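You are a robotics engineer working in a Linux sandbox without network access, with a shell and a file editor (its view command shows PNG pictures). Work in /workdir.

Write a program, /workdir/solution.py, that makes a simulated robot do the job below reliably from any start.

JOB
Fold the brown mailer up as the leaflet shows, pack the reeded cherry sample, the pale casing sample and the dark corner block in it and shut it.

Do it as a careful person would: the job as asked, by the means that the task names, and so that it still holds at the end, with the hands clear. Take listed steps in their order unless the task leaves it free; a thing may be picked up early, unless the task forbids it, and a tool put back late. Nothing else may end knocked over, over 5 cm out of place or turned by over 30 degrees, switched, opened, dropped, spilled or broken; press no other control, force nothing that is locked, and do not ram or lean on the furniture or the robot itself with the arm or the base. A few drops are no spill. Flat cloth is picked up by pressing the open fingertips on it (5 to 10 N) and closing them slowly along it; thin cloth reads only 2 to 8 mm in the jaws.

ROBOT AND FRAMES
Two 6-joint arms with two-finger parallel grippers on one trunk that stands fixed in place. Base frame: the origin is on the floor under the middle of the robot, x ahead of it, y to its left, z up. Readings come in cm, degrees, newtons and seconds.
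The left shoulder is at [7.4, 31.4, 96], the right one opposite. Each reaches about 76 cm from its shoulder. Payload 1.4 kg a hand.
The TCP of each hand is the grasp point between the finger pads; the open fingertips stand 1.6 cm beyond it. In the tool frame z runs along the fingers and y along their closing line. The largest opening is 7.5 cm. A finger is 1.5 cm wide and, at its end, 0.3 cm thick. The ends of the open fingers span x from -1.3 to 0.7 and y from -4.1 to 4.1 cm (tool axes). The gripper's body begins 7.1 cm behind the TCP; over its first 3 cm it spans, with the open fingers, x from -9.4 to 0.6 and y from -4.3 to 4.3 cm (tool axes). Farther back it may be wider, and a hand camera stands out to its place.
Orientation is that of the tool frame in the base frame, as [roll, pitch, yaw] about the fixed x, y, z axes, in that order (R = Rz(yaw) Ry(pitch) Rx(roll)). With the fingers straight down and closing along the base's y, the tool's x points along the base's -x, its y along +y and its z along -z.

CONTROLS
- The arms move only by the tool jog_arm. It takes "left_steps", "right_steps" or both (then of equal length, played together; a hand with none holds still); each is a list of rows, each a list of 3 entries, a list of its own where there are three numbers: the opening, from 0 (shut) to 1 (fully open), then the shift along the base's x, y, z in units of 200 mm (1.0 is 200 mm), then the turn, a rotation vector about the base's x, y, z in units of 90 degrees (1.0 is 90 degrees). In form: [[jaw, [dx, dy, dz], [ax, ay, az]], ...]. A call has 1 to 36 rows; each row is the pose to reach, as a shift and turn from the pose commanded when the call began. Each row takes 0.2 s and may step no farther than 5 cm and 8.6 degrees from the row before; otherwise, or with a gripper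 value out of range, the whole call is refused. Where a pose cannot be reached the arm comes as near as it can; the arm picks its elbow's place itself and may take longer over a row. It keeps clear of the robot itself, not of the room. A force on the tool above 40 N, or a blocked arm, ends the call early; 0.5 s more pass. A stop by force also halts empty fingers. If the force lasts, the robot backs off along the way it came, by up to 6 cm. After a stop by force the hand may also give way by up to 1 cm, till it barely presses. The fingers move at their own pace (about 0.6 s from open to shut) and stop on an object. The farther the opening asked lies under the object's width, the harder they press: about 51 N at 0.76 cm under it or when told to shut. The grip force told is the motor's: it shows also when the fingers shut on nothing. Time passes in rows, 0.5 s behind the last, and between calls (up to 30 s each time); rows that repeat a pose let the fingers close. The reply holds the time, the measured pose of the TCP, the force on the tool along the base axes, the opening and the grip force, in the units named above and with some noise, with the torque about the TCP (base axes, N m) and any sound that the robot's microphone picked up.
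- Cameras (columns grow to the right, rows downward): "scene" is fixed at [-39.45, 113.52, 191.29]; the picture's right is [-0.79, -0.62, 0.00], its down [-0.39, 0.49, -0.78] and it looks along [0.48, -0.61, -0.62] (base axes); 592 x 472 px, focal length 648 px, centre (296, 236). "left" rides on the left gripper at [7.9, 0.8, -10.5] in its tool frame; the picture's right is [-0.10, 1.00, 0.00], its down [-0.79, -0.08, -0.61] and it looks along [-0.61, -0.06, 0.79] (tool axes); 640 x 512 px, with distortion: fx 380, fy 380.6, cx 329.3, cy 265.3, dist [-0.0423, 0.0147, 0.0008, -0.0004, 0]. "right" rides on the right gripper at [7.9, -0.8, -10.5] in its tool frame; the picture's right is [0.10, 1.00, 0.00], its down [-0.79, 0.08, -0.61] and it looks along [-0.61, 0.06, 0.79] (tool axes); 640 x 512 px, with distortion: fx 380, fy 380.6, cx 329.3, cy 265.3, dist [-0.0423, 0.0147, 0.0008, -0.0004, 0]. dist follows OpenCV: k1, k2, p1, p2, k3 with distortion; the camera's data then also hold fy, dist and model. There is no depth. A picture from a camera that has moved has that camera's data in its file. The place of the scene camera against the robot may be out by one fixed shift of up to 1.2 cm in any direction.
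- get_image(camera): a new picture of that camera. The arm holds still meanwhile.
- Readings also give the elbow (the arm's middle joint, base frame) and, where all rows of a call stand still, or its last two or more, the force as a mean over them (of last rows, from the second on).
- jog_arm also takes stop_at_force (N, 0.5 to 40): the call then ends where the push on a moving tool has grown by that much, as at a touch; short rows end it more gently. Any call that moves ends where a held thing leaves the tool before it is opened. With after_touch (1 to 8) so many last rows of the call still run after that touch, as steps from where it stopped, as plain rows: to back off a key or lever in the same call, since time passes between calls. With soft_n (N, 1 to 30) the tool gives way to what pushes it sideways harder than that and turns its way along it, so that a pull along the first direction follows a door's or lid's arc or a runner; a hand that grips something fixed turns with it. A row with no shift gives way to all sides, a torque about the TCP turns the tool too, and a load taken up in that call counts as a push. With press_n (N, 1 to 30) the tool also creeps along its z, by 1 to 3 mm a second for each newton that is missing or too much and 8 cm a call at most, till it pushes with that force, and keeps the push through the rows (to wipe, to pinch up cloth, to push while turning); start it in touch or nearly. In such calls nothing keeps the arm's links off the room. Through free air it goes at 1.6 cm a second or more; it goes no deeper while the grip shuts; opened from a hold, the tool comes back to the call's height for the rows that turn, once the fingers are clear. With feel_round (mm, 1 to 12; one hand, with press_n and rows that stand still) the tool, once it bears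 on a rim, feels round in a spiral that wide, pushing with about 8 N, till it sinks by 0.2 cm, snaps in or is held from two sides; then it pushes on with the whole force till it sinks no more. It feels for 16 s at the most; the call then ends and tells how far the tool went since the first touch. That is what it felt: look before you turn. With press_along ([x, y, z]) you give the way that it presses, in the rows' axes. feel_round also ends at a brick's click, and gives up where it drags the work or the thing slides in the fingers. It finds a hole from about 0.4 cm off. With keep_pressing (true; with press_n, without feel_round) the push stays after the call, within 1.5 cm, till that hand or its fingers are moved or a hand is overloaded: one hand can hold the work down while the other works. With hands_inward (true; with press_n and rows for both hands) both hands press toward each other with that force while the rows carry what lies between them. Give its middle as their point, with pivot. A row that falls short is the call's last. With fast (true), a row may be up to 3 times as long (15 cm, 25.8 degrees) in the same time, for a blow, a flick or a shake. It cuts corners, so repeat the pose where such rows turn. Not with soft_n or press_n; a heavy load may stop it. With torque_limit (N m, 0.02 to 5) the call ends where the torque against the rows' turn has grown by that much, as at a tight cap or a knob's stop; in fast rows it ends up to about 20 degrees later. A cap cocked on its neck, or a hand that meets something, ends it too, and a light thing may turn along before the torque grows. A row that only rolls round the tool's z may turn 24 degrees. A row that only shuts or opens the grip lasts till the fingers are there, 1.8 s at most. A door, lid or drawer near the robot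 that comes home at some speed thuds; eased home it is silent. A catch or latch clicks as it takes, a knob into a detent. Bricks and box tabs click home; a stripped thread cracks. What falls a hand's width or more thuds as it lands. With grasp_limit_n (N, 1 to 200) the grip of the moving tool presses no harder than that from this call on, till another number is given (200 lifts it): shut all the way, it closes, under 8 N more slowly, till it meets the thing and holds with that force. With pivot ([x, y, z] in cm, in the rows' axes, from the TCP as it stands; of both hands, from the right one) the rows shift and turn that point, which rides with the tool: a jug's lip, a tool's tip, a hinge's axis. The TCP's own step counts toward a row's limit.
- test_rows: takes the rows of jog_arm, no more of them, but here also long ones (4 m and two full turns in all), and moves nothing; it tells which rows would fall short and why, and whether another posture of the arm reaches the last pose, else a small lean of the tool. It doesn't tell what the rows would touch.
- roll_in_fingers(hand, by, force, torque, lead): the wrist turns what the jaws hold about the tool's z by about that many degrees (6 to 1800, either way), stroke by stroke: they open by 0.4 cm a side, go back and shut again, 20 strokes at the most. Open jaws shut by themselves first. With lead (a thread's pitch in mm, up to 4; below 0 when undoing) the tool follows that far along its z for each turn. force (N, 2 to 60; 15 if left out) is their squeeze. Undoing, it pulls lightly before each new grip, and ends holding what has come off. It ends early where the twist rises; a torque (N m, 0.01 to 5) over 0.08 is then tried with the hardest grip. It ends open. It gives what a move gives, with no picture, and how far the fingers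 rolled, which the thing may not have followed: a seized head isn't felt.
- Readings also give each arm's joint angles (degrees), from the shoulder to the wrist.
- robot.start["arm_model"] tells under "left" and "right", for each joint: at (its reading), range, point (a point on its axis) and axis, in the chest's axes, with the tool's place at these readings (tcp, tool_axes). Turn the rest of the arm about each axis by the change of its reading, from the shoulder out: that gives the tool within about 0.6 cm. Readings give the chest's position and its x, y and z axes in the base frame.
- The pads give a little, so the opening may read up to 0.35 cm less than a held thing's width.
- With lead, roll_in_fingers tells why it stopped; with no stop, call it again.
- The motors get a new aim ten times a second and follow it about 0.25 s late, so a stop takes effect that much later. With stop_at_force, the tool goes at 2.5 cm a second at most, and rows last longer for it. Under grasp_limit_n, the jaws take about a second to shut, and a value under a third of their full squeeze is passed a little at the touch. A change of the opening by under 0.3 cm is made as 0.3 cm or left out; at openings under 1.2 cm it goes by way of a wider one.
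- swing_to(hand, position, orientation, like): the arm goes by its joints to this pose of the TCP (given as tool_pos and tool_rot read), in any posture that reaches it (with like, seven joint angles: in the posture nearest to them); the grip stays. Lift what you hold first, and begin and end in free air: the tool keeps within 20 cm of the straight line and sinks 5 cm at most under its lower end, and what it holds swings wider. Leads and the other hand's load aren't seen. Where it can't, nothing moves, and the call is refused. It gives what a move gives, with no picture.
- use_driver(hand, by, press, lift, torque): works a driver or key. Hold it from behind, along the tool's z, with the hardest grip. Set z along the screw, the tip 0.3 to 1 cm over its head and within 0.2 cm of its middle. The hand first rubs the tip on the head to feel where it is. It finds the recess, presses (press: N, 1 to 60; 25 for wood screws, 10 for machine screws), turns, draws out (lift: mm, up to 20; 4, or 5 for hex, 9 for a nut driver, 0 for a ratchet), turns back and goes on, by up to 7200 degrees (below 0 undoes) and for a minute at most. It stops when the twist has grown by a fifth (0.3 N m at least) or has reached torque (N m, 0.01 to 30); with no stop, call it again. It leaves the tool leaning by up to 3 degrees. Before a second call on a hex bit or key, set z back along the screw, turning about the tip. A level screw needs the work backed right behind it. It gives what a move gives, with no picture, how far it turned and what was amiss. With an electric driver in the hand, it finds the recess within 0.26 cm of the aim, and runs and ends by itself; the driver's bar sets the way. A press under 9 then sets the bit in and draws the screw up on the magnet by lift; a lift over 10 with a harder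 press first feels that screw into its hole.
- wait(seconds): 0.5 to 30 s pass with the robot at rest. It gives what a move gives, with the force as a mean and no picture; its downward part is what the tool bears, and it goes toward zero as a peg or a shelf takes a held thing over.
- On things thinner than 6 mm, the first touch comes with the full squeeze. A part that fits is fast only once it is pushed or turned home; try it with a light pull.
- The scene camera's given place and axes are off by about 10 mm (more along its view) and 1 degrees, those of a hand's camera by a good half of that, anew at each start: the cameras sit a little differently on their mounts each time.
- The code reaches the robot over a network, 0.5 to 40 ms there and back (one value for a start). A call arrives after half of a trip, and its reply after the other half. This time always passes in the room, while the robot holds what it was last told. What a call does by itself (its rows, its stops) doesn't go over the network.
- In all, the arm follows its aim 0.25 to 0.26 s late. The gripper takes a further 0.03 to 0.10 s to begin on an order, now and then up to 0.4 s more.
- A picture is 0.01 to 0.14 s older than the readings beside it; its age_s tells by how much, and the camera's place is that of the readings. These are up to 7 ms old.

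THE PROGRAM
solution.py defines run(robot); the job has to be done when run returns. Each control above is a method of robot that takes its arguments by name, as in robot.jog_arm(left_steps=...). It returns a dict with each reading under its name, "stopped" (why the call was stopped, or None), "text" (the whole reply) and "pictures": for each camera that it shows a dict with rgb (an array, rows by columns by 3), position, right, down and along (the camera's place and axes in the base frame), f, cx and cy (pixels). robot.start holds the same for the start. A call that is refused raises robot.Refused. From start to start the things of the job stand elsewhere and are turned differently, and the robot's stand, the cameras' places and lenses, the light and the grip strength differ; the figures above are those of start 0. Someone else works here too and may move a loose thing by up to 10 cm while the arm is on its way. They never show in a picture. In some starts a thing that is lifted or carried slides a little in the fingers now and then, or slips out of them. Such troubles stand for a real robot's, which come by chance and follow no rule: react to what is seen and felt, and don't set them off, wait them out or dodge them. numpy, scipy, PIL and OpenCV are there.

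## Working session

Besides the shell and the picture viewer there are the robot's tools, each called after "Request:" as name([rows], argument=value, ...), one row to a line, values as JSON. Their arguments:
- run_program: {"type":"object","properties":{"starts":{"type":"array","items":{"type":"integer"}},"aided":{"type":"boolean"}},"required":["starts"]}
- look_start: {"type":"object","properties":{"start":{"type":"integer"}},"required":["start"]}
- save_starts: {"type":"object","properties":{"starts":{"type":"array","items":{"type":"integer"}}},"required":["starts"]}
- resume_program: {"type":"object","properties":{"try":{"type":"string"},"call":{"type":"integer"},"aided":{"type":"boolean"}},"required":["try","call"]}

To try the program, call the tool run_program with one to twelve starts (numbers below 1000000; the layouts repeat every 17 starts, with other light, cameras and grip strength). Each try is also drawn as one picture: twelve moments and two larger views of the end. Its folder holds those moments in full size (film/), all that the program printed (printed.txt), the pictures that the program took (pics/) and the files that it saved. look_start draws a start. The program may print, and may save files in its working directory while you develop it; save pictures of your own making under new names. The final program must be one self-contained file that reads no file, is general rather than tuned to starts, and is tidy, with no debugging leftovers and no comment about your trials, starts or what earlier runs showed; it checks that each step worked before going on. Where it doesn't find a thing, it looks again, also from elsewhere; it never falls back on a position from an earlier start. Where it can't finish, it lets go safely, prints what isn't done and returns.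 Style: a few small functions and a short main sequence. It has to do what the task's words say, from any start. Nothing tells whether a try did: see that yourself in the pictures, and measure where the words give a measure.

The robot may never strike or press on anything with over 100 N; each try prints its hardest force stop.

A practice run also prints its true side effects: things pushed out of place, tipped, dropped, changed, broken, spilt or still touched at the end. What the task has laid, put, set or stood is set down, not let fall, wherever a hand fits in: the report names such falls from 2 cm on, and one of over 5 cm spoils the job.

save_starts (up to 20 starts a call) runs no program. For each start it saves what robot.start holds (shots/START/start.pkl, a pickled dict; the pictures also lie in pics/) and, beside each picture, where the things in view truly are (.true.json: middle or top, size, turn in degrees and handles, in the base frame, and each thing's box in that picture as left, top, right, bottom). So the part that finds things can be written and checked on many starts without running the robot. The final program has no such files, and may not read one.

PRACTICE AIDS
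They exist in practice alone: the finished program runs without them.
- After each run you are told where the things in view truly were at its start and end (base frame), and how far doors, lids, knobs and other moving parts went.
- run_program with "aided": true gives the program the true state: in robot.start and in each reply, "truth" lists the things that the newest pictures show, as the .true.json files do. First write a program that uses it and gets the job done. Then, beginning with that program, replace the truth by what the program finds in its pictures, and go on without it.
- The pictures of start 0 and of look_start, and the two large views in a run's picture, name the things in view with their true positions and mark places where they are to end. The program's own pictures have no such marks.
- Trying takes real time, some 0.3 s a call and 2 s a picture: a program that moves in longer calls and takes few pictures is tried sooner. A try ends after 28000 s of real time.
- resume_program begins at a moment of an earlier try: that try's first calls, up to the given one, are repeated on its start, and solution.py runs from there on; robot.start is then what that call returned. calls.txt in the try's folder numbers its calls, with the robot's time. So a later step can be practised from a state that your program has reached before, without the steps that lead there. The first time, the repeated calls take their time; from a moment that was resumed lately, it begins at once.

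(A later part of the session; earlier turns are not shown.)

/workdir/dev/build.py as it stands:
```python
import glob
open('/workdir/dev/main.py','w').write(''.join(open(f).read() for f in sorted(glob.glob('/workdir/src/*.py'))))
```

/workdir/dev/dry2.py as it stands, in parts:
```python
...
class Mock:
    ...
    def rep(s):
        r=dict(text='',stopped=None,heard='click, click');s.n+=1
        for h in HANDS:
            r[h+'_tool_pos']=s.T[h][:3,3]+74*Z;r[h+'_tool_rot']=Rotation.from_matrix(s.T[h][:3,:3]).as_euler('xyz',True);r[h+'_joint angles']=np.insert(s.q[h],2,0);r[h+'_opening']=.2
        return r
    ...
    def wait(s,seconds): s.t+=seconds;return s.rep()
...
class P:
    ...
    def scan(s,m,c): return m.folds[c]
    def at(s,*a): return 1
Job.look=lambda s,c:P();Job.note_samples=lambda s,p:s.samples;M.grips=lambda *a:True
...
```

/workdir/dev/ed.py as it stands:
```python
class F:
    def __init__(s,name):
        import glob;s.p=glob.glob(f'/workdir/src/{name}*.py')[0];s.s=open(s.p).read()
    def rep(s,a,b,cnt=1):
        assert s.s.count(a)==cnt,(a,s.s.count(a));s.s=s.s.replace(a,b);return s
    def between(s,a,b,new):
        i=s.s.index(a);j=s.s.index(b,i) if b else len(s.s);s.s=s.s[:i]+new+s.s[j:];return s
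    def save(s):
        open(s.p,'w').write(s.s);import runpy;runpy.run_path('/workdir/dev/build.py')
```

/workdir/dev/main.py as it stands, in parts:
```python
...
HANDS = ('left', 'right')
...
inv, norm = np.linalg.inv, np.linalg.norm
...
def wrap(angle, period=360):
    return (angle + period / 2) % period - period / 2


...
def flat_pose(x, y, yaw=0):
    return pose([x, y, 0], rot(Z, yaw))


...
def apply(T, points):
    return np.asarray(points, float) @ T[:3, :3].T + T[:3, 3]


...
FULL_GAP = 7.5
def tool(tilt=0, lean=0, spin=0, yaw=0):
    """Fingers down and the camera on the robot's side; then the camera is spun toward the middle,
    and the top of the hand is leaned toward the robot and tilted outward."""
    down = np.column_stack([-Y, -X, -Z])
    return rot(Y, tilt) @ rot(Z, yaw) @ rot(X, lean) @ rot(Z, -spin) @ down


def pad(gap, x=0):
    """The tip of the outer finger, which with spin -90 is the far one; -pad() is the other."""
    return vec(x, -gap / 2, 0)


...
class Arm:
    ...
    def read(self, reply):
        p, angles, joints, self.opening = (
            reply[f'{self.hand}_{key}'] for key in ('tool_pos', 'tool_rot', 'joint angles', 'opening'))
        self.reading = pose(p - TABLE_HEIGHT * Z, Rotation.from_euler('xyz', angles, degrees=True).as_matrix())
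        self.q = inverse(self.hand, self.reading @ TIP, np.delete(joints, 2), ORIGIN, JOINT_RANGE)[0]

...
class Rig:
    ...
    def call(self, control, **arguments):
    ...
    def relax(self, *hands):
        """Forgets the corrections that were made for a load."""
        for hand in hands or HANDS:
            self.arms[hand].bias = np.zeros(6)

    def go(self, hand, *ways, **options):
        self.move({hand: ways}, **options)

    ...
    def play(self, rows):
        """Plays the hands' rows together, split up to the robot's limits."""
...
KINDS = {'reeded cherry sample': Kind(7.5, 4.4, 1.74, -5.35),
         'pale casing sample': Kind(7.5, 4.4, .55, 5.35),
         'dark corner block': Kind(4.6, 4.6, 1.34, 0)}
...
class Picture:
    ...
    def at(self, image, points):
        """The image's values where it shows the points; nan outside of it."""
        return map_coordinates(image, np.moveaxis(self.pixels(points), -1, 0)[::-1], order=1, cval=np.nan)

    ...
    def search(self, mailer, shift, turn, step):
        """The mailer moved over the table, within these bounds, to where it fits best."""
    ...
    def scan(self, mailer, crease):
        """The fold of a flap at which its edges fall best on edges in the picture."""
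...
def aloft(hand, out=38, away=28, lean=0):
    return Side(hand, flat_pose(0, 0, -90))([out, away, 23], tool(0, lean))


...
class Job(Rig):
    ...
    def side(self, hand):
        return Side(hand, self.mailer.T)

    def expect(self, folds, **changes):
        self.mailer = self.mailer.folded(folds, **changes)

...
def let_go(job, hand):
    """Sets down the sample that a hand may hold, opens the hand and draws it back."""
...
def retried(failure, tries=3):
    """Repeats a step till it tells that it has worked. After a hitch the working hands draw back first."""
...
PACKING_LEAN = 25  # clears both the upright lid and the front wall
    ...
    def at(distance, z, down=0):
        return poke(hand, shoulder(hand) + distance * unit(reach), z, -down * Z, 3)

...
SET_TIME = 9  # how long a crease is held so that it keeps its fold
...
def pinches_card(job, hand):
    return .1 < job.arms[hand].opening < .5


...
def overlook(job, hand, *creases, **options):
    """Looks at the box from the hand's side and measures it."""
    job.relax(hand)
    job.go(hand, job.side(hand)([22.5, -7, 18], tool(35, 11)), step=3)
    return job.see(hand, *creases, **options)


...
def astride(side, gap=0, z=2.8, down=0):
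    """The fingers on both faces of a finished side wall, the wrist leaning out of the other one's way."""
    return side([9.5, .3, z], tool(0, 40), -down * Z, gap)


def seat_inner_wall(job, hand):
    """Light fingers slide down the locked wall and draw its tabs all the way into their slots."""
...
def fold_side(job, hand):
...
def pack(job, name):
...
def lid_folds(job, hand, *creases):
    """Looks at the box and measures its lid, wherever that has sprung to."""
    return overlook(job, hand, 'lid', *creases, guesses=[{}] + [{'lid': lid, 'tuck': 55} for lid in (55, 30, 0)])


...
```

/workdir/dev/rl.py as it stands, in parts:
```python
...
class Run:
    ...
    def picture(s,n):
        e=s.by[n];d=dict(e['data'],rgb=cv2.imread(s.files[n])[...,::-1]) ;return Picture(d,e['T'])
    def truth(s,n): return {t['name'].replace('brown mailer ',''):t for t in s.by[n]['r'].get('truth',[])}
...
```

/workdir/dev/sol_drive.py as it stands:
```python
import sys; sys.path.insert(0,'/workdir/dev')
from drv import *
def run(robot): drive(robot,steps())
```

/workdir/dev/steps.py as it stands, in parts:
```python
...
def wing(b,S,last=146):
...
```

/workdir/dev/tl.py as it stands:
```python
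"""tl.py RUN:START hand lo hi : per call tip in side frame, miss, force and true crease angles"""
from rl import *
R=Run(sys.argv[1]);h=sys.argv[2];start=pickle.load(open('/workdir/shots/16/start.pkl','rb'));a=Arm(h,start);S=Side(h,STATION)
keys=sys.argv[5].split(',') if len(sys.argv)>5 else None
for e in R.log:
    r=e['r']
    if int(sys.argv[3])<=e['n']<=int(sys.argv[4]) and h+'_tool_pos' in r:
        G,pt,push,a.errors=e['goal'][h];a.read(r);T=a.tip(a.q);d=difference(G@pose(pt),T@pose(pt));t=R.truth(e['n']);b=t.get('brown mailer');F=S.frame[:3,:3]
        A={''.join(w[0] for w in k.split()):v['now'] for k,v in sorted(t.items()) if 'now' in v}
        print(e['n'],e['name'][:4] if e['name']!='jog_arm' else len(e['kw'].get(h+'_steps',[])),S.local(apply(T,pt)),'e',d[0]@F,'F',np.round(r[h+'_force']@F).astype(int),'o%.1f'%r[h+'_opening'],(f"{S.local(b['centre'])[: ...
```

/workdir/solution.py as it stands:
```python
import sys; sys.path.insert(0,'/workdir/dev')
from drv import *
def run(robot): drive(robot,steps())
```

View /workdir/tmp/m.png

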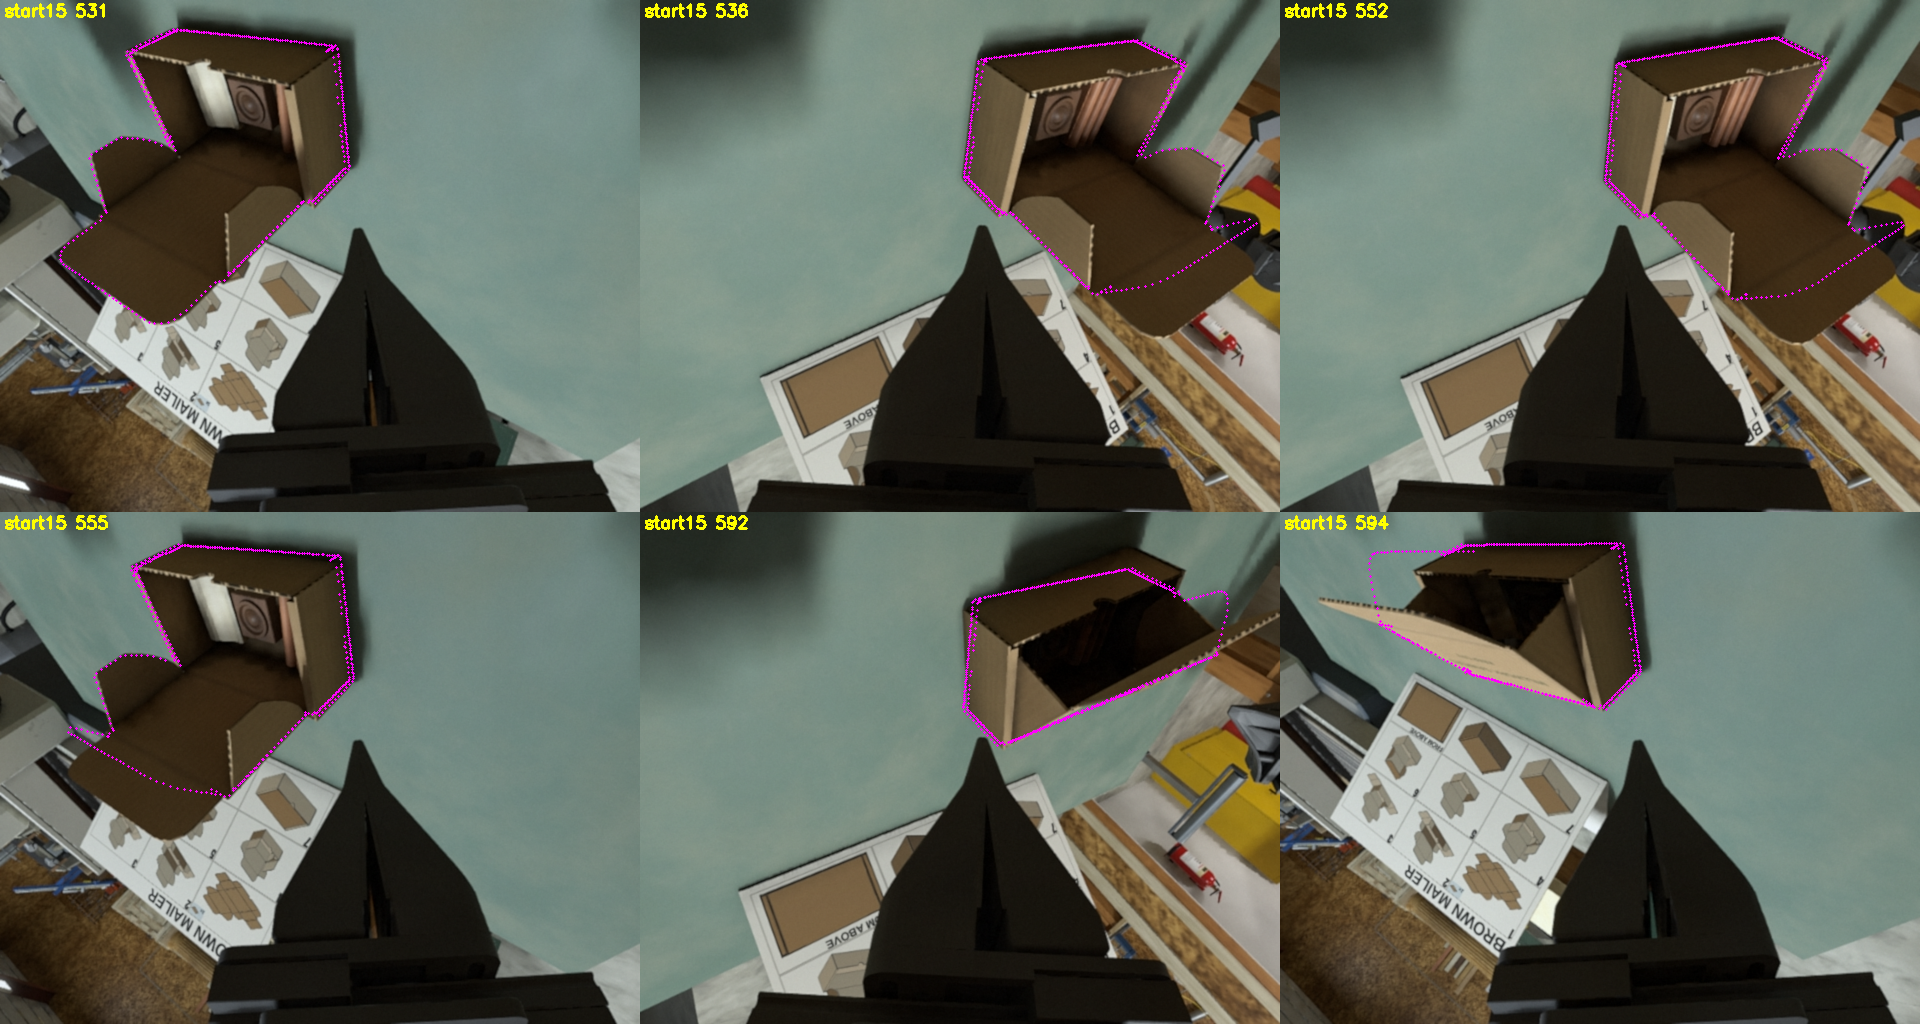

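```bash
cd /workdir; cat dev/rl.py; cat > dev/slots.py <<'EOF'
from rl import *
import re
for key in sys.argv[1:]:
    R=Run(key);txt=open(R.d+'/log.txt').read();out=[]
    for n in [int(m) for m in re.findall(r'#(\d+) t\d+ done lies_in_box',txt)]+[R.log[-1]['n']]:
        t=R.truth(n);b=t['brown mailer'];T=inv(flat_pose(*b['centre'][:2],b['yaw']));o=[]
        for k in KINDS:
            p=apply(T,t[k]['centre'])
            if norm(p[:2])<10: o.append(f"{p[0]:.1f},{p[1]:.1f}@{wrap(t[k]['yaw']-b['yaw'],90):.0f}")
        out.append(' '.join(o))
    print(key,' | '.join(out))
EOF
python dev/slots.py 102:9 102:11 102:12 102:13 103:10 103:15 103:16 94:1 94:2 94:17
```

```text
"""offline access to a run made with drv.py"""
import sys,glob,pickle,json,os;sys.path.insert(0,'/workdir/dev')
from main import *
np.set_printoptions(precision=1,suppress=True,linewidth=250)
def folder(r):
    r=str(r).split(':');return sorted(glob.glob('/workdir/runs/%03d_%s'%(int(r[0]),'start'+r[1] if len(r)>1 else '*')))[0]
class Run:
    def __init__(s,r):
        s.d=folder(r);s.log,s.fits=pickle.load(open(s.d+'/log.pkl','rb'));s.by={e['n']:e for e in s.log}
        ns=[e['n'] for e in s.log if e['name']=='get_image'];fs=sorted(glob.glob(s.d+'/pics/*.png'),key=lambda f:int(os.path.basename(f).split('_')[0]))
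        s.files=dict(zip(ns,fs[len(fs)-len(ns):]))
    def picture(s,n):
        e=s.by[n];d=dict(e['data'],rgb=cv2.imread(s.files[n])[...,::-1]) ;return Picture(d,e['T'])
    def truth(s,n): return {t['name'].replace('brown mailer ',''):t for t in s.by[n]['r'].get('truth',[])}
def tile(ims,cols,sc):
    T=[]
    for name,im in ims:
        k=min(640/im.shape[1],512/im.shape[0],1);im=cv2.resize(im,None,fx=k,fy=k,interpolation=cv2.INTER_AREA) if k<1 else im
        c=np.zeros((512,640,3),np.uint8);c[:im.shape[0],:im.shape[1]]=im;c=cv2.resize(c,None,fx=sc,fy=sc,interpolation=cv2.INTER_AREA if sc<1 else cv2.INTER_CUBIC)
        cv2.putText(c,str(name),(4,16),0,.55,(0,255,255),2);T.append(c)
    while len(T)%cols: T.append(T[0]*0)
    cv2.imwrite('/workdir/tmp/m.png',np.vstack([np.hstack(T[i:i+cols]) for i in range(0,len(T),cols)]))
def overlay(p,im,m,col=(255,0,255)):
    im=im.copy()
    for x,y in p.pixels(p.silhouette(m)[1]): cv2.circle(im,(int(round(x)),int(round(y))),1,col,-1)
    return im
if __name__=='__main__':  # rl.py COLS SCALE RUN:START items [RUN:START items]...   item: n, lo-hi, fN; suffix o = overlay of last fit
    ims=[]
    for a in sys.argv[3:]:
        if ':' in a: R=Run(a);continue
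        if a[0]=='f': ims+=[(a,cv2.imread(f)) for f in glob.glob(R.d+'/film/%02d_*.png'%int(a[1:]))];continue
        o=a.endswith('o');lo,hi=(list(map(int,a.rstrip('o').split('-')))*2)[:2]
        for n,f in R.files.items():
            if lo<=n<=hi:
                im=cv2.imread(f);F=[x for x in R.fits if x[0]==n]
                if o and F: p=R.picture(n);p.T=F[-1][1];im=overlay(p,im,max(F,key=lambda x:x[4][1])[4][0])
                ims.append((f'{os.path.basename(R.d)[-7:]} {n}',im))
    tile(ims,int(sys.argv[1]),float(sys.argv[2]));print(len(ims))
102:9 -5.4,-0.4@-1 | -5.5,-0.3@-2 5.4,0.0@2 | -5.4,-0.2@-2 6.0,0.2@4 0.4,-0.4@0 | -5.8,-0.3@-2 6.3,-0.1@3 0.3,-0.6@0
102:11 -5.4,-0.3@-1 | -5.4,-0.3@-1 5.7,0.2@3 | -5.4,-0.2@-2 5.8,0.2@3 0.4,-0.1@0 | -5.5,-0.3@-1 6.0,0.1@3 0.4,-0.1@1Traceback (most recent call last):
  File "/workdir/dev/slots.py", line 8, in <module>
    p=apply(T,t[k]['centre'])
              ~^^^
KeyError: 'dark corner block'
```

```bash
cd /workdir; sed -i "s/            p=apply(T,t\[k\]\['centre'\])/            if k not in t: continue\n            p=apply(T,t[k]['centre'])/" dev/slots.py; python dev/slots.py 102:12 102:13 103:10 103:15 103:16 94:1 94:2 94:17; python dev/tl.py 103:16 left 388 425 l | cut -c1-110;  python dev/tl.py 103:16 right 425 440 l | cut -c1-110
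```

```text
102:12 -5.2,0.0@-4 | -5.3,-0.1@-4 5.3,0.2@4 | -5.2,-0.1@-4 5.7,0.1@5 0.3,-0.1@1 | -5.6,-0.2@-4 6.0,-0.0@5 0.3,-0.1@1
102:13 -5.3,1.2@-6 | -5.3,1.2@-6 5.2,0.2@3 | -5.3,1.3@-6 5.4,0.3@3 0.1,-0.3@0 | -5.5,1.2@-6 5.7,0.1@3 0.2,-0.3@0
103:10 -5.4,0.2@-3 | -5.4,0.3@-4 5.3,0.2@4 | -5.4,0.3@-4 6.0,0.2@5 0.3,-0.1@0 | -5.7,0.2@-3 6.1,0.0@4 0.3,-0.1@-1
103:15 -5.4,0.8@-7 | -5.4,0.7@-7 5.2,-0.2@0 | -5.3,0.7@-7 5.8,-0.1@1 0.3,-0.0@0 | -5.3,1.6@-5 6.3,1.6@0 0.6,3.2@0
103:16 -5.5,0.2@-5 | -5.5,0.2@-5 5.6,-1.5@-5 | -5.5,0.1@-5 5.9,-1.5@-5 0.4,-0.2@1 | -5.9,0.1@-5 6.1,-1.6@-4 0.3,-0.2@0
94:1  | -5.1,0.0@-5 | -5.2,-0.1@-4 5.6,0.3@4 | -5.2,0.0@-4 5.9,0.4@4 0.3,-0.4@0 | -5.4,-0.0@-4 6.1,0.5@5 0.3,-0.2@1
94:2 -5.7,-0.0@-6 | -5.8,0.0@-5 5.3,-0.3@0 | -5.8,0.0@-6 6.0,-0.3@1 0.3,-0.2@0 | -6.3,0.3@-3 6.3,-0.5@0 0.2,-0.2@-1
94:17 -5.5,0.2@-6 | -5.5,0.3@-6 5.3,0.2@4 | -5.5,0.2@-6 5.5,0.2@5 0.1,-0.4@1 | -6.1,0.5@-6 6.3,-0.2@3 0.2,-0.4@-1
388 6 [ 3.9 -0.2  2.9] e [ 0.2 -0.2 -0.1] F [0 0 2] o4.3 [-0.3  2.4] -89 t0 l=0  
389 2 [ 3.8 -0.2  2.8] e [ 0.1 -0.2 -0.2] F [ 2 -3  0] o4.3 [-0.3  2.4] -89 t0 l=0  
390 2 [3.9 0.1 2.9] e [ 0.2  0.1 -0.1] F [ 1 -2 -1] o4.3 [-0.3  2.6] -89 t0 l=0  
391 2 [ 3.6 -0.   2.9] e [-0.1 -0.  -0.1] F [ 0  0 -2] o4.3 [-0.3  2.6] -89 t0 l=0  
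392 6 [ 4.1 -0.6  0.3] e [ 0.4 -0.6 -0. ] F [-1  1  6] o4.3 [-0.3  2.6] -89 t0 l=0  
393 9 [5.4 0.1 1.2] e [-0.2  0.1  0.1] F [2 0 0] o5.0 [-0.3  2.9] -89 t0 l=0  
394 2 [5.6 0.  1.1] e [0.  0.1 0. ] F [-2  3  1] o5.0 [-0.3  2.9] -89 t0 l=0  
395 11 [13.8 -4.4 15.2] e [-0.  -0.1  0.2] F [-2  3  1] o5.0 [-0.3  2.9] -89 t0 l=0  
396 4 [ 9.  -4.2 16.9] e [ 0.3 -0.1 -0.1] F [ 2 -4 -1] o0.0 [-0.3  2.9] -89 t0 l=0  
398 13 [ 38. -15.  23.] e [-0. -0.  0.] F [-1 -1 -3] o0.0 [-0.3  2.9] -89 t0   
399 7 [35.1 10.  13.7] e [ 0.1 -0.  -0.3] F [  0 -10  -3] o7.5 [-0.3  2.9] -89 t0 l=0  
401 3 [34.8 12.   9.3] e [0.  0.2 0.2] F [ 1  6 -1] o7.5 [-0.3  2.9] -89 t0 l=0  
403 3 [35.2 15.9  3.4] e [ 0.1 -0.1 -0.1] F [-1 -5  1] o7.5 [-0.3  2.9] -89 t0 l=0  
404 4 [35.2 15.9  0.3] e [ 0.  -0.1 -0.1] F [0 1 2] o7.5 [-0.3  2.9] -89 t0 l=0  
405 8 [35.1 15.6 -0.3] e [-0.  -0.4 -0.2] F [1 1 4] o4.3 [-0.3  2.9] -89 t0 l=0  
406 2 [35.1 15.4  2.8] e [-0.  -0.6 -0.7] F [ 0 -3 -2] o4.3 [-0.3  2.9] -89 t0 l=0  
407 13 [18.7 -2.  10. ] e [ 0.2 -0.1 -0. ] F [ 1 -1 -2] o4.3 [-0.3  2.9] -89 t0 l=0  
408 11 [-4.2  0.5  7.9] e [ 0.1 -0.2 -0.1] F [-2  1  1] o4.3 [-0.3  2.9] -89 t0 l=0  
409 6 [-3.9  0.6  2.9] e [ 0.3 -0.1 -0.1] F [0 0 2] o4.3 [-0.3  2.9] -89 t0 l=0  
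410 2 [-4.   0.4  2.7] e [ 0.2 -0.2 -0.3] F [ 4 -3  0] o4.3 [-0.3  2.9] -89 t0 l=0  
411 2 [-4.1  0.8  3. ] e [ 0.1  0.1 -0. ] F [-1  1 -1] o4.3 [-0.4  2.9] -89 t0 l=-0  
412 6 [-3.9  0.1  0.4] e [ 0.3 -0.6  0.1] F [ 4 -3  4] o4.3 [-0.4  2.7] -89 t0 l=-0  
413 8 [-5.9  0.8  1.3] e [0.2 0.1 0.2] F [-3  4  0] o5.0 [-0.6  2.9] -89 t0 l=-0  
414 2 [-5.9  0.7  1.1] e [ 0.2  0.  -0. ] F [ 1 -2  3] o5.0 [-0.6  2.9] -89 t0 l=-1  
415 2 [-6.3  0.7  1.3] e [-0.2 -0.   0.2] F [ 3 -4  2] o5.0 [-0.6  3. ] -89 t0 l=-1  
416 2 [-6.2  0.9  1.1] e [-0.1  0.2  0. ] F [ 0 -2  3] o5.0 [-0.6  3. ] -89 t0 l=-1  
417 2 [-6.4  0.8  1.3] e [-0.3  0.1  0.2] F [ 0  0 -1] o5.0 [-0.6  3. ] -89 t0 l=-1  
418 14 [13.3 -3.8 15. ] e [-0.1 -0.  -0. ] F [-3  4  1] o5.0 [-0.6  3. ] -89 t0 l=-1  
419 3 [ 8.7 -3.7 16.9] e [ 0.3 -0.  -0.1] F [ 2 -5 -2] o0.0 [-0.6  3. ] -89 t0 l=-1  
421 13 [ 38.  -15.   23.1] e [-0.  -0.   0.1] F [1 2 1] o0.0 [-0.6  3. ] -89 t0   
422 5 [ 38.1 -14.9  22.9] e [ 0.1  0.1 -0.1] F [-2 -3 -2] o0.0 [-0.6  3. ] -89 t0   
424 0 [ 38.1 -14.9  22.9] e [ 0.1  0.1 -0.1] F [-2 -3 -2] o0.0 [-0.6  3. ] -89 t0   
426 3 [46.   2.6  3.5] e [-0.1 -0.1 -0. ] F [-2 -4  2] o7.5 [0.6 3. ] -89 t0   
427 4 [46.1  2.5  0.3] e [ 0.  -0.2 -0.1] F [-1 -1  2] o7.5 [0.6 3. ] -89 t0   
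428 8 [46.1  2.5  0. ] e [ 0.  -0.2  0.1] F [-1 -4  5] o4.5 [0.6 3. ] -89 t0   
429 2 [46.   2.6  3.4] e [-0.1 -0.2 -0.1] F [ 3  2 -2] o4.5 [0.6 3. ] -89 t0   
430 13 [19.9 -0.9  9.9] e [ 0.1 -0.1 -0.1] F [ 1  0 -2] o4.5 [0.6 3. ] -89 t0 l=-1  
431 9 [1.1 0.7 7.9] e [ 0.3 -0.1 -0.1] F [ 3 -2  1] o4.5 [0.6 3. ] -89 t0 l=-1  
432 2 [0.9 0.8 8. ] e [0.1 0.1 0. ] F [ 4 -3 -2] o4.5 [0.6 3. ] -89 t0 l=-1  
433 6 [0.7 0.7 2.9] e [-0.1 -0.  -0.1] F [-1  0  2] o4.5 [0.6 3. ] -89 t0 l=-1  
434 6 [1.  0.4 0.5] e [ 0.2 -0.4  0.2] F [0 0 4] o4.5 [0.6 3. ] -89 t0   
435 4 [0.8 0.5 0.8] e [ 0.1 -0.2 -0.3] F [ 1 -1 -2] o5.2 [0.6 3. ] -89 t0   
436 2 [0.8 0.8 1.1] e [ 0.  0. -0.] F [ 0 -1 -2] o5.2 [0.6 3.1] -89 t0   
437 12 [14.7 -2.7 15. ] e [-0.2  0.1  0. ] F [-1  2  1] o5.2 [0.6 3.1] -89 t0 l=-1  
438 4 [ 9.9 -3.2 16.9] e [ 0.  -0.2 -0.1] F [ 3 -7 -1] o0.0 [0.6 3.1] -89 t0 l=-1  
440 13 [ 37.9 -15.2  23.1] e [-0.1 -0.2  0.1] F [-1  1 -2] o0.0 [0.6 3.1] -89 t0   
```

```bash
cd /workdir; python dev/rl.py 2 1.4 103:16 546o 546 102:9 517o 517; for r in "102:9 511 515" "102:11 517 521" "102:12 509 513" "102:13 523 527" "103:10 570 574"; do set -- $r; python dev/tl.py $1 right $2 $3 l | grep wait | cut -c1-120; done
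```

```text
4
513 wait [-0.3 -3.8  6.4] e [ 0.3 -0.1 -0.3] F [2 0 8] o6.0 [-0.4 -0.2] -82 t0 l=92  
519 wait [ 0.2 -3.6  6.1] e [ 0.6 -0.5 -0.5] F [ 5 -5 14] o6.0 [ 0.1 -0.7] -87 t0 l=92  
510 wait [-0.5 -3.6  6.3] e [ 0.3 -0.3 -0.4] F [ 1  0 11] o6.0 [-0.4 -0.3] -85 t0 l=92  
525 wait [ 0.  -3.3  6.4] e [ 0.3 -0.2 -0.2] F [3 0 9] o6.0 [-0.1 -0.5] -83 t0 l=92  
571 wait [-0.4 -3.4  6.2] e [ 0.4 -0.1 -0.5] F [ 5 -4 14] o6.0 [-1.5 -0.1] -81 t0 l=92  
```

View /workdir/tmp/m.png

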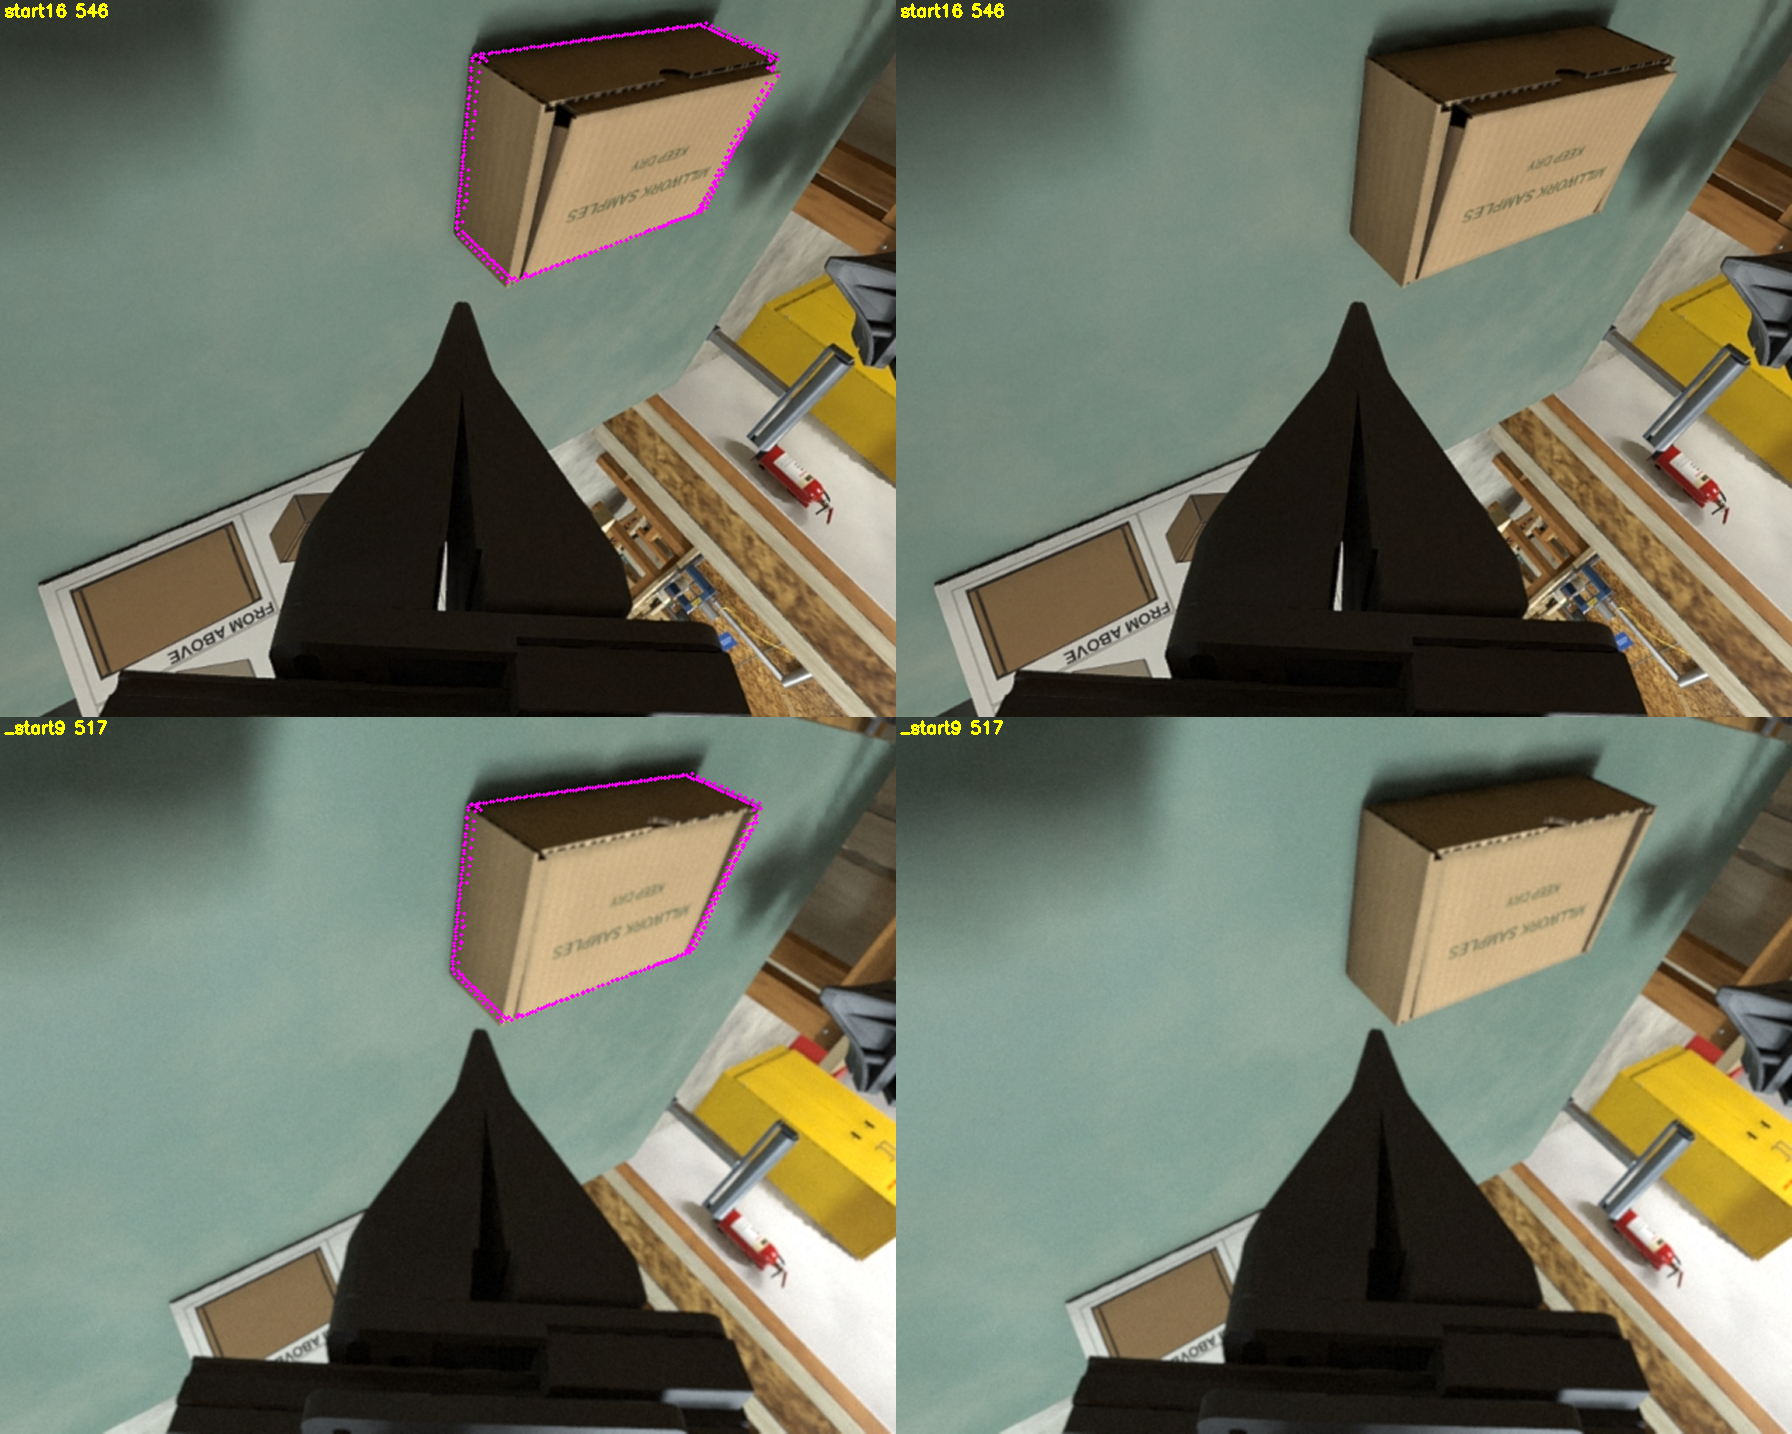

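```bash
cd /workdir; for s in 10 15 16; do for n in $(grep "done lock_inner" runs/103_start$s/log.txt | sed 's/#\([0-9]*\) .*/\1/'); do h=right; k=rwt; [ $n -gt 345 ] && h=left && k=lwt; python dev/tl.py 103:$s $h $n $((n+6)) $k | awk -v s=$s '{printf "%s ", $NF} /F/{match($0,/F \[[^]]*\]/); printf "%s z%s | ", substr($0,RSTART+2,RLENGTH-2), ""} END{print ""}'; done; done; grep -n "326" -A0 runs/103_start3/calls.txt | cut -c1-400
```

```text
click [ 1  1 -1] z | rwt=84 [-2  4 -2] z | rwt=85 [-1  2  0] z | rwt=85 [ 3 -4 17] z | rwt=85 [0 1 7] z | rwt=85 [-1  1 -2] z | rwt=86 [-2  5  2] z | 
click [-1  2  0] z | lwt=83 [-2  4 -2] z | lwt=84 [0 1 0] z | lwt=84 [ 3 -6 18] z | lwt=84 [0 3 7] z | lwt=84 [ 0  0 -2] z | lwt=84 [-1 -3 -1] z | 
click [-1  1  1] z | rwt=82 [-2  4 -2] z | rwt=83 [-1  3  0] z | rwt=83 [ 3 -5 18] z | rwt=83 [0 2 7] z | rwt=83 [ 0 -1 -2] z | rwt=84 [-1  3  2] z | 
lwt=80 [-1  2  0] z | lwt=80 [-4  4 -2] z | lwt=82 [-1  2 -2] z | lwt=82 [ 2 -2 16] z | lwt=82 [0 2 9] z | lwt=82 [-1  3 -2] z | lwt=82 [ 0 -5 -1] z | 
rwt=80 [-1  1  0] z | rwt=80 [-2  5 -3] z | rwt=82 [0 1 0] z | rwt=82 [ 2 -3 15] z | rwt=82 [0 2 7] z | rwt=82 [ 1  0 -2] z | rwt=82 [1 1 0] z | 
lwt=80 [-1  1  0] z | lwt=80 [-2  4 -2] z | lwt=81 [-1  2  0] z | lwt=84 [-1  2  9] z | lwt=84 [0 2 6] z | lwt=84 [ 0  1 -2] z | lwt=84 [ 0 -3 -3] z | 
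326:326 584.9 s jog_arm
```

```bash
cd /workdir; cat > dev/tuckeval.py <<'EOF'
from rl import *
import re
for key in sys.argv[1:]:
    R=Run(key);txt=open(R.d+'/log.txt').read();m=re.search(r'#(\d+) t\d+ STEP fold_wings',txt);lo=int(m.group(1)) if m else 0;out=[]
    for n in R.files:
        F=[x for x in R.fits if x[0]==n]
        if n<=lo or not F: continue
        p=R.picture(n);p.T=F[-1][1];m=max(F,key=lambda x:x[4][1])[4][0]
        tr=[R.truth(k) for k in (n,n-1,n+1,n-2,n+2,n+3,n+4,n-3,n-4) if k in R.by]
        tf=next((t['tuck flap']['now'] for t in tr if 'tuck flap' in t),np.nan);l=next((t['lid']['now'] for t in tr if 'lid' in t),np.nan)
        wall,rim,top=(np.median(p.at(p.light,apply(m.T,[(x,y,z) for x in range(-7,8)]))) for y,z in((-5.8,4),(-5.3,7.2),(0,6.6)))
        out.append(f"{R.by[n]['kw']['camera'][0]}{n} l{m.folds['lid']:.0f}/{l:.0f} t{m.folds.get('tuck',0):.0f},{p.scan(m,'tuck')}/{tf:.0f}"+(f' [{wall:.2f} {rim:.2f} {top:.2f}]' if l>66 else ''))
    print(key,' | '.join(out))
EOF
python dev/tuckeval.py 102:9 102:11 102:12 102:13 103:10 103:15 103:16 94:1 94:2 94:17 96:17 97:2 98:2 99:2 100:2 2>&1 | cut -c1-420
```

```text
102:9 l453 l-1/-1 t0,2/0 | r461 l-1/-1 t3,4/0 | r480 l-2/-1 t58,-2/58 | l483 l-1/-1 t58,-14/58 | r517 l86/92 t90,82/88 [0.35 1.26 1.32]
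102:11 l468 l-0/-0 t0,0/-0 | r473 l-1/-0 t1,2/-0 | r487 l-2/-1 t59,56/58 | l490 l-1/-1 t59,6/58 | r523 l86/92 t90,82/88 [0.41 1.34 1.38]
102:12 l457 l-1/-1 t0,0/0 | r462 l-2/-1 t2,4/0 | r476 l-3/-1 t59,58/57 | l479 l1/-1 t55,56/57 | r515 l86/92 t90,82/88 [0.39 1.27 1.32]
102:13 l473 l-0/-1 t0,2/1 | r478 l-0/-1 t1,2/1 | r493 l-2/-1 t59,0/58 | l496 l-1/-1 t59,60/58 | r529 l86/92 t90,82/88 [0.35 1.22 1.27]
103:10 l512 l-1/-1 t0,0/0 | r519 l-2/-1 t1,4/0 | r534 l-1/-1 t59,56/58 | l537 l1/-1 t55,120/58 | r576 l85/92 t90,80/88 [0.35 1.26 1.29]
103:15 l531 l1/0 t0,0/0 | r536 l-0/0 t55,2/0 | r552 l-2/-1 t55,4/0 | l555 l-2/-1 t55,4/0 | r592 l53/56 t55,90/-10 | l594 l56/56 t55,98/-10 | r599 l55/56 t-8,120/-10 | r616 l40/42 t62,52/45 | r618 l42/42 t44,46/45 | r637 l39/39 t38,42/40 | r639 l39/39 t39,108/40
103:16 l485 l-2/-1 t0,2/0 | r491 l-2/-1 t2,4/0 | r509 l-2/-1 t59,56/58 | l512 l-2/-1 t59,60/58 | r546 l84/83 t90,84/96 [0.39 0.34 1.36]
94:1 l504 l0/-0 t0,0/1 | r510 l-0/-0 t1,4/1 | r531 l-1/-0 t61,38/59 | r562 l86/92 t90,82/88 [0.39 1.23 1.31]
94:2 l449 l-1/-1 t0,2/-0 | r455 l-2/-1 t2,4/-0 | r470 l-2/-1 t60,-10/59 | r508 l57/54 t90,52/53 | r532 l55/54 t60,54/53 | r558 l57/55 t90,76/54
94:17 l467 l-0/-0 t0,4/1 | r474 l-1/-0 t3,6/1 | r493 l-3/-1 t61,58/58 | r534 l55/54 t60,52/50 | r558 l56/54 t60,48/48 | r589 l55/54 t60,68/52
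96:17 l467 l-1/-0 t0,4/1 | r474 l-1/-0 t3,6/1 | r495 l-2/-1 t61,60/59 | l498 l-1/-1 t60,58/59 | r534 l86/88 t90,82/92 [0.36 1.28 1.33]
97:2 l449 l-1/-1 t0,0/-0 | r454 l-1/-1 t1,4/-0 | r470 l-3/-1 t61,-4/59 | l473 l-1/-1 t60,60/59 | r507 l86/92 t90,82/88 [0.37 1.28 1.29]
98:2 l449 l-1/-1 t0,2/-0 | r454 l-1/-1 t1,4/-0 | r470 l-3/-1 t61,-6/59 | l473 l-1/-1 t61,62/59 | r500 l53/54 t60,66/50 | l502 l54/54 t60,56/50 | r526 l59/55 t90,54/49 | l528 l55/55 t60,52/49 | r550 l58/55 t90,56/49
99:2 l449 l-1/-1 t0,2/-0 | r454 l-2/-1 t2,4/-0 | r458 l-1/-1 t0,2/-0 | r473 l-3/-1 t61,-6/59 | l476 l3/-1 t55,54/59 | r502 l53/55 t90,72/51 | l504 l55/55 t55,54/51 | r510 l53/54 t70,70/51 | r514 l51/54 t85,-40/51 | r518 l51/54 t90,-40/51
100:2 l449 l-1/-1 t0,2/-0 | r454 l-1/-1 t1,4/-0 | r474 l-2/-1 t60,-10/59 | l477 l-1/-1 t60,60/59 | r504 l53/54 t55,70/51 | l506 l54/54 t55,54/51 | r513 l53/54 t57,66/51 | r532 l21/22 t45,-32/44 | l535 l23/22 t45,40/44 | r562 l58/55 t90,50/46 | l564 l55/55 t55,50/46 | r570 l53/55 t61,58/46 | r574 l53/55 t68,64/46 | r578 l53/55 t67,66/46
```

```bash
cd /workdir; cat > /tmp/e.py <<'EOF'
import sys; sys.path.insert(0,'dev')
from ed import F
F('a').rep('''        self.call('jog_arm', grasp_limit_n=force, **{f'{hand}_steps': [[gap / FULL_GAP, [0] * 3, [0] * 3]] * 5})
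''','''        self.play({hand: [(self.arms[hand].sent, gap)] * 5}, grasp_limit_n=force)
''').rep("    def play(self, rows):","    def play(self, rows, **options):").rep("reply = self.call('jog_arm', **steps)","reply = self.call('jog_arm', **steps, **options)").save()
F('d').between('def astride(','def fold_side(','''def seat_inner_wall(job, hand):
    """The inner finger strokes down the locked wall and draws its tabs all the way into their slots."""
    def at(z, force=0):
        return job.side(hand)([9 - .5 * (force == 0), .3, z], tool(0, 28), force * (X - Z), 3, -pad(3))

    job.relax(hand)
    job.go(hand, at(1.6), at(4.2))
    job.go(hand, at(4.2, 3), at(2.2, 3), at(2.2, 3), at(2.2), step=.3)


''').rep('''def fold_right_side(job):
''','''def astride(side, gap=0, z=2.8, down=0):
    """The fingers on both faces of a finished side wall, the wrist leaning out of the other one's way."""
    return side([9.5, .3, z], tool(0, 40), -down * Z, gap)


def fold_right_side(job):
''').rep("for gap in (.8, 0, 0)], astride","for gap in (2.2, 2.2, .8, 0, 0)], astride").save()
F('e').rep('''def pack_samples(job):
    overlook(job, 'left', 'lid')
    for name in KINDS:
        pack(job, name)
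''','''def slide_inward(job, hand):
    """A fingertip slides an outer sample up to the block, out of the way of the lid's wing."""
    def at(out, z, down=0):
        return job.side(hand)([out, 0, z], tool(0, PACKING_LEAN), -down * Z)

    job.go(hand, at(16, 15), at(6, 12), at(6, 3.5), within=.3)
    job.go(hand, at(6, 1.6, 1.5), at(4.2, 1.6, 1.5), at(4.2, 1.6, 1.5), at(4.2, 3), step=.4)
    job.go(hand, at(4.2, 12), at(16, 15), aloft(hand))


def pack_samples(job):
    overlook(job, 'left', 'lid')
    for name in KINDS:
        pack(job, name)
    for hand in HANDS:
        slide_inward(job, hand)
''').rep('''    return overlook(job, hand, 'lid', *creases, guesses=[{}] + [{'lid': lid, 'tuck': 55} for lid in (55, 30, 0)])
''','''    tuck = min(job.mailer.folds.get('tuck', 0), 55)
    return overlook(job, hand, 'lid', *creases, guesses=[{}] + [{'lid': lid, 'tuck': tuck} for lid in (55, 30, 0)])
''').rep('''    for stages in np.linspace(pinched, (-1, 60), 5)[1:], [(-6, 75), (-12, 90)], [(-15, 100), (-18, 107)]:
''','''    if not pinches_card(job, 'right'):
        return let_go(job, 'right')
    for stages in np.linspace(pinched, (-1, 60), 5)[1:], [(-6, 75), (-12, 90)], [(-15, 100), (-18, 107)]:
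''').rep('''    job.wait(SET_TIME)
    job.relax('right')
    job.go('right', at(-15, 100)''','''    job.wait(SET_TIME)
    job.expect({'tuck': 58} if pinches_card(job, 'right') else {})
    job.relax('right')
    job.go('right', at(-15, 100)''').rep('''@retried('the lid does not stay shut')
''','''def lid_is_down(job):
    """Whether the lid's top, and not its tuck flap, shows just above the front wall."""
    lid, = lid_folds(job, 'right')
    wall, rim, top = (np.median(job.picture.at(job.picture.light, apply(job.mailer.T, [(x, y, z) for x in range(-7, 8)])))
                      for y, z in ((-5.8, 4), (-5.3, 7.2), (0, 6.6)))
    return lid > 80 and abs(rim - top) < abs(rim - wall)


@retried('the lid does not stay shut')
''').rep("    return lid_folds(job, 'right')[0] > 82\n","    return lid_is_down(job)\n").rep('''    wall, rim, top = (np.median(job.picture.at(job.picture.light, apply(job.mailer.T, [(x, y, z) for x in range(-7, 8)])))
                      for y, z in ((-5.8, 4), (-5.3, 7.2), (0, 6.6)))
''','''    lines = [[(x, y, z) for x in range(-7, 8)] for y, z in ((-5.8, 4), (-5.3, 7.2), (0, 6.6))]
    wall, rim, top = np.median(job.picture.at(job.picture.light, apply(job.mailer.T, lines)), 1)
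''').save()
EOF
python /tmp/e.py; sed -i 's/    def at(s,\*a): return 1/    light=0\n    def at(s,*a): return 1 if np.ndim(a[1])<3 else np.array([[0],[1],[1]])/' dev/dry2.py; SX=44.5 python dev/dry2.py 2>&1 | uniq | tail -20; python dev/tl.py 103:15 right 599 616 l,tf | cut -c1-120
```

```text
[[np.True_, np.True_, np.True_, np.True_, np.True_, np.True_, np.True_, np.True_, np.True_], [np.True_, np.True_, np.True_, np.True_, np.True_, np.True_, np.True_, np.True_, np.True_]]
fold_back_wall 49 121
  near ['<module>', 'fold_front_wall'] left 0.4 [35.  -5.2 12.7] [ 61.  59.  43.  84. 129.  55.]
fold_front_wall 59 141
fold_right_side 241 420
fold_left_side 422 700
pack_samples 551 877
fold_wings 623 986
  near ['shut_lid', 'repeated', 'crease_tuck'] right 0.21 [50.5 -3.5 16.9] [ 30.  39. 138. -84.  75. -90.]
close_box 701 1112
600 19 [10.8 -6.3 18.3] e [-0.   0.3  0.1] F [ 1  5 -1] o5.2 [0.2 0.4] -73 t0 l=56 tf=-10  
601 3 [ 5.1 -4.5 14.7] e [ 0.1 -0.  -0.1] F [ 4 -2  2] o5.2 [0.2 0.4] -73 t0 l=56 tf=-10  
602 6 [ 5.1 -4.5 14.6] e [ 0.   0.  -0.2] F [2 0 2] o0.2 [0.2 0.4] -73 t0 l=57 tf=-11  
603 12 [ 2.3  2.6 17.9] e [-0.2 -1.3 -1.1] F [ 4 -8  5] o0.2 [-1.   1.1] -70 t19 l=44 tf=31  
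604 2 [ 2.2  2.8 18. ] e [-0.2 -1.1 -1. ] F [ 4 -4  2] o0.2 [-1.   1.1] -70 t19 l=42 tf=33  
605 2 [ 2.3  2.9 18.1] e [-0.2 -1.  -0.9] F [ 3 -4  2] o0.2 [-1.   1.1] -70 t19 l=42 tf=33  
606 5 [ 1.4  5.1 18. ] e [-0.5 -0.5  0.2] F [ 0 -2  4] o0.2 [-1.  1.] -70 t18 l=25 tf=72  
607 2 [ 1.5  5.1 18. ] e [-0.5 -0.4  0.2] F [-1 -2  1] o0.2 [-1.   0.9] -70 t18 l=24 tf=72  
608 2 [ 1.5  5.2 18. ] e [-0.5 -0.4  0.2] F [ 0 -1  2] o0.2 [-1.   0.9] -70 t18 l=24 tf=72  
609 3 [ 1.2  6.3 17.3] e [-0.4 -0.3  0.3] F [ 1 -5  4] o0.2 [-0.6  0.1] -71 t25 l=22 tf=91  
610 2 [ 1.3  6.4 17.2] e [-0.4 -0.2  0.3] F [ 0 -5  3] o0.2 [-0.5  0. ] -71 t26 l=22 tf=92  
611 2 [ 1.6  6.6 17. ] e [-0.1  0.1  0. ] F [-2  0  2] o0.2 [-0.1 -0.5] -71 t31 l=24 tf=94  
612 wait [ 1.7  6.7 16.9] e [ 0.1  0.1 -0.1] F [ 0 -1  0] o0.2 [ 0.1 -0.7] -72 t33 l=24 tf=95  
613 15 [ 8.5  1.4 20.2] e [ 0.1 -0.1 -0.9] F [-2  3 -3] o3.0 [ 8.1 -1.7] -69 t11 l=26 tf=43  
614 13 [18.8  3.4 24.8] e [-0.1 -0.  -0.2] F [ 0 -9 -4] o6.0 [ 9.3 -2.8] -76 t0 l=42 tf=45  
615 8 [23.6 -0.4 18. ] e [-0. -0.  0.] F [2 2 2] o0.0 [ 9.3 -2.8] -76 t0 tf=45  
```

```bash
cd /workdir; cp dev/sol_drive.py solution.py
```

```text
(no output)
```

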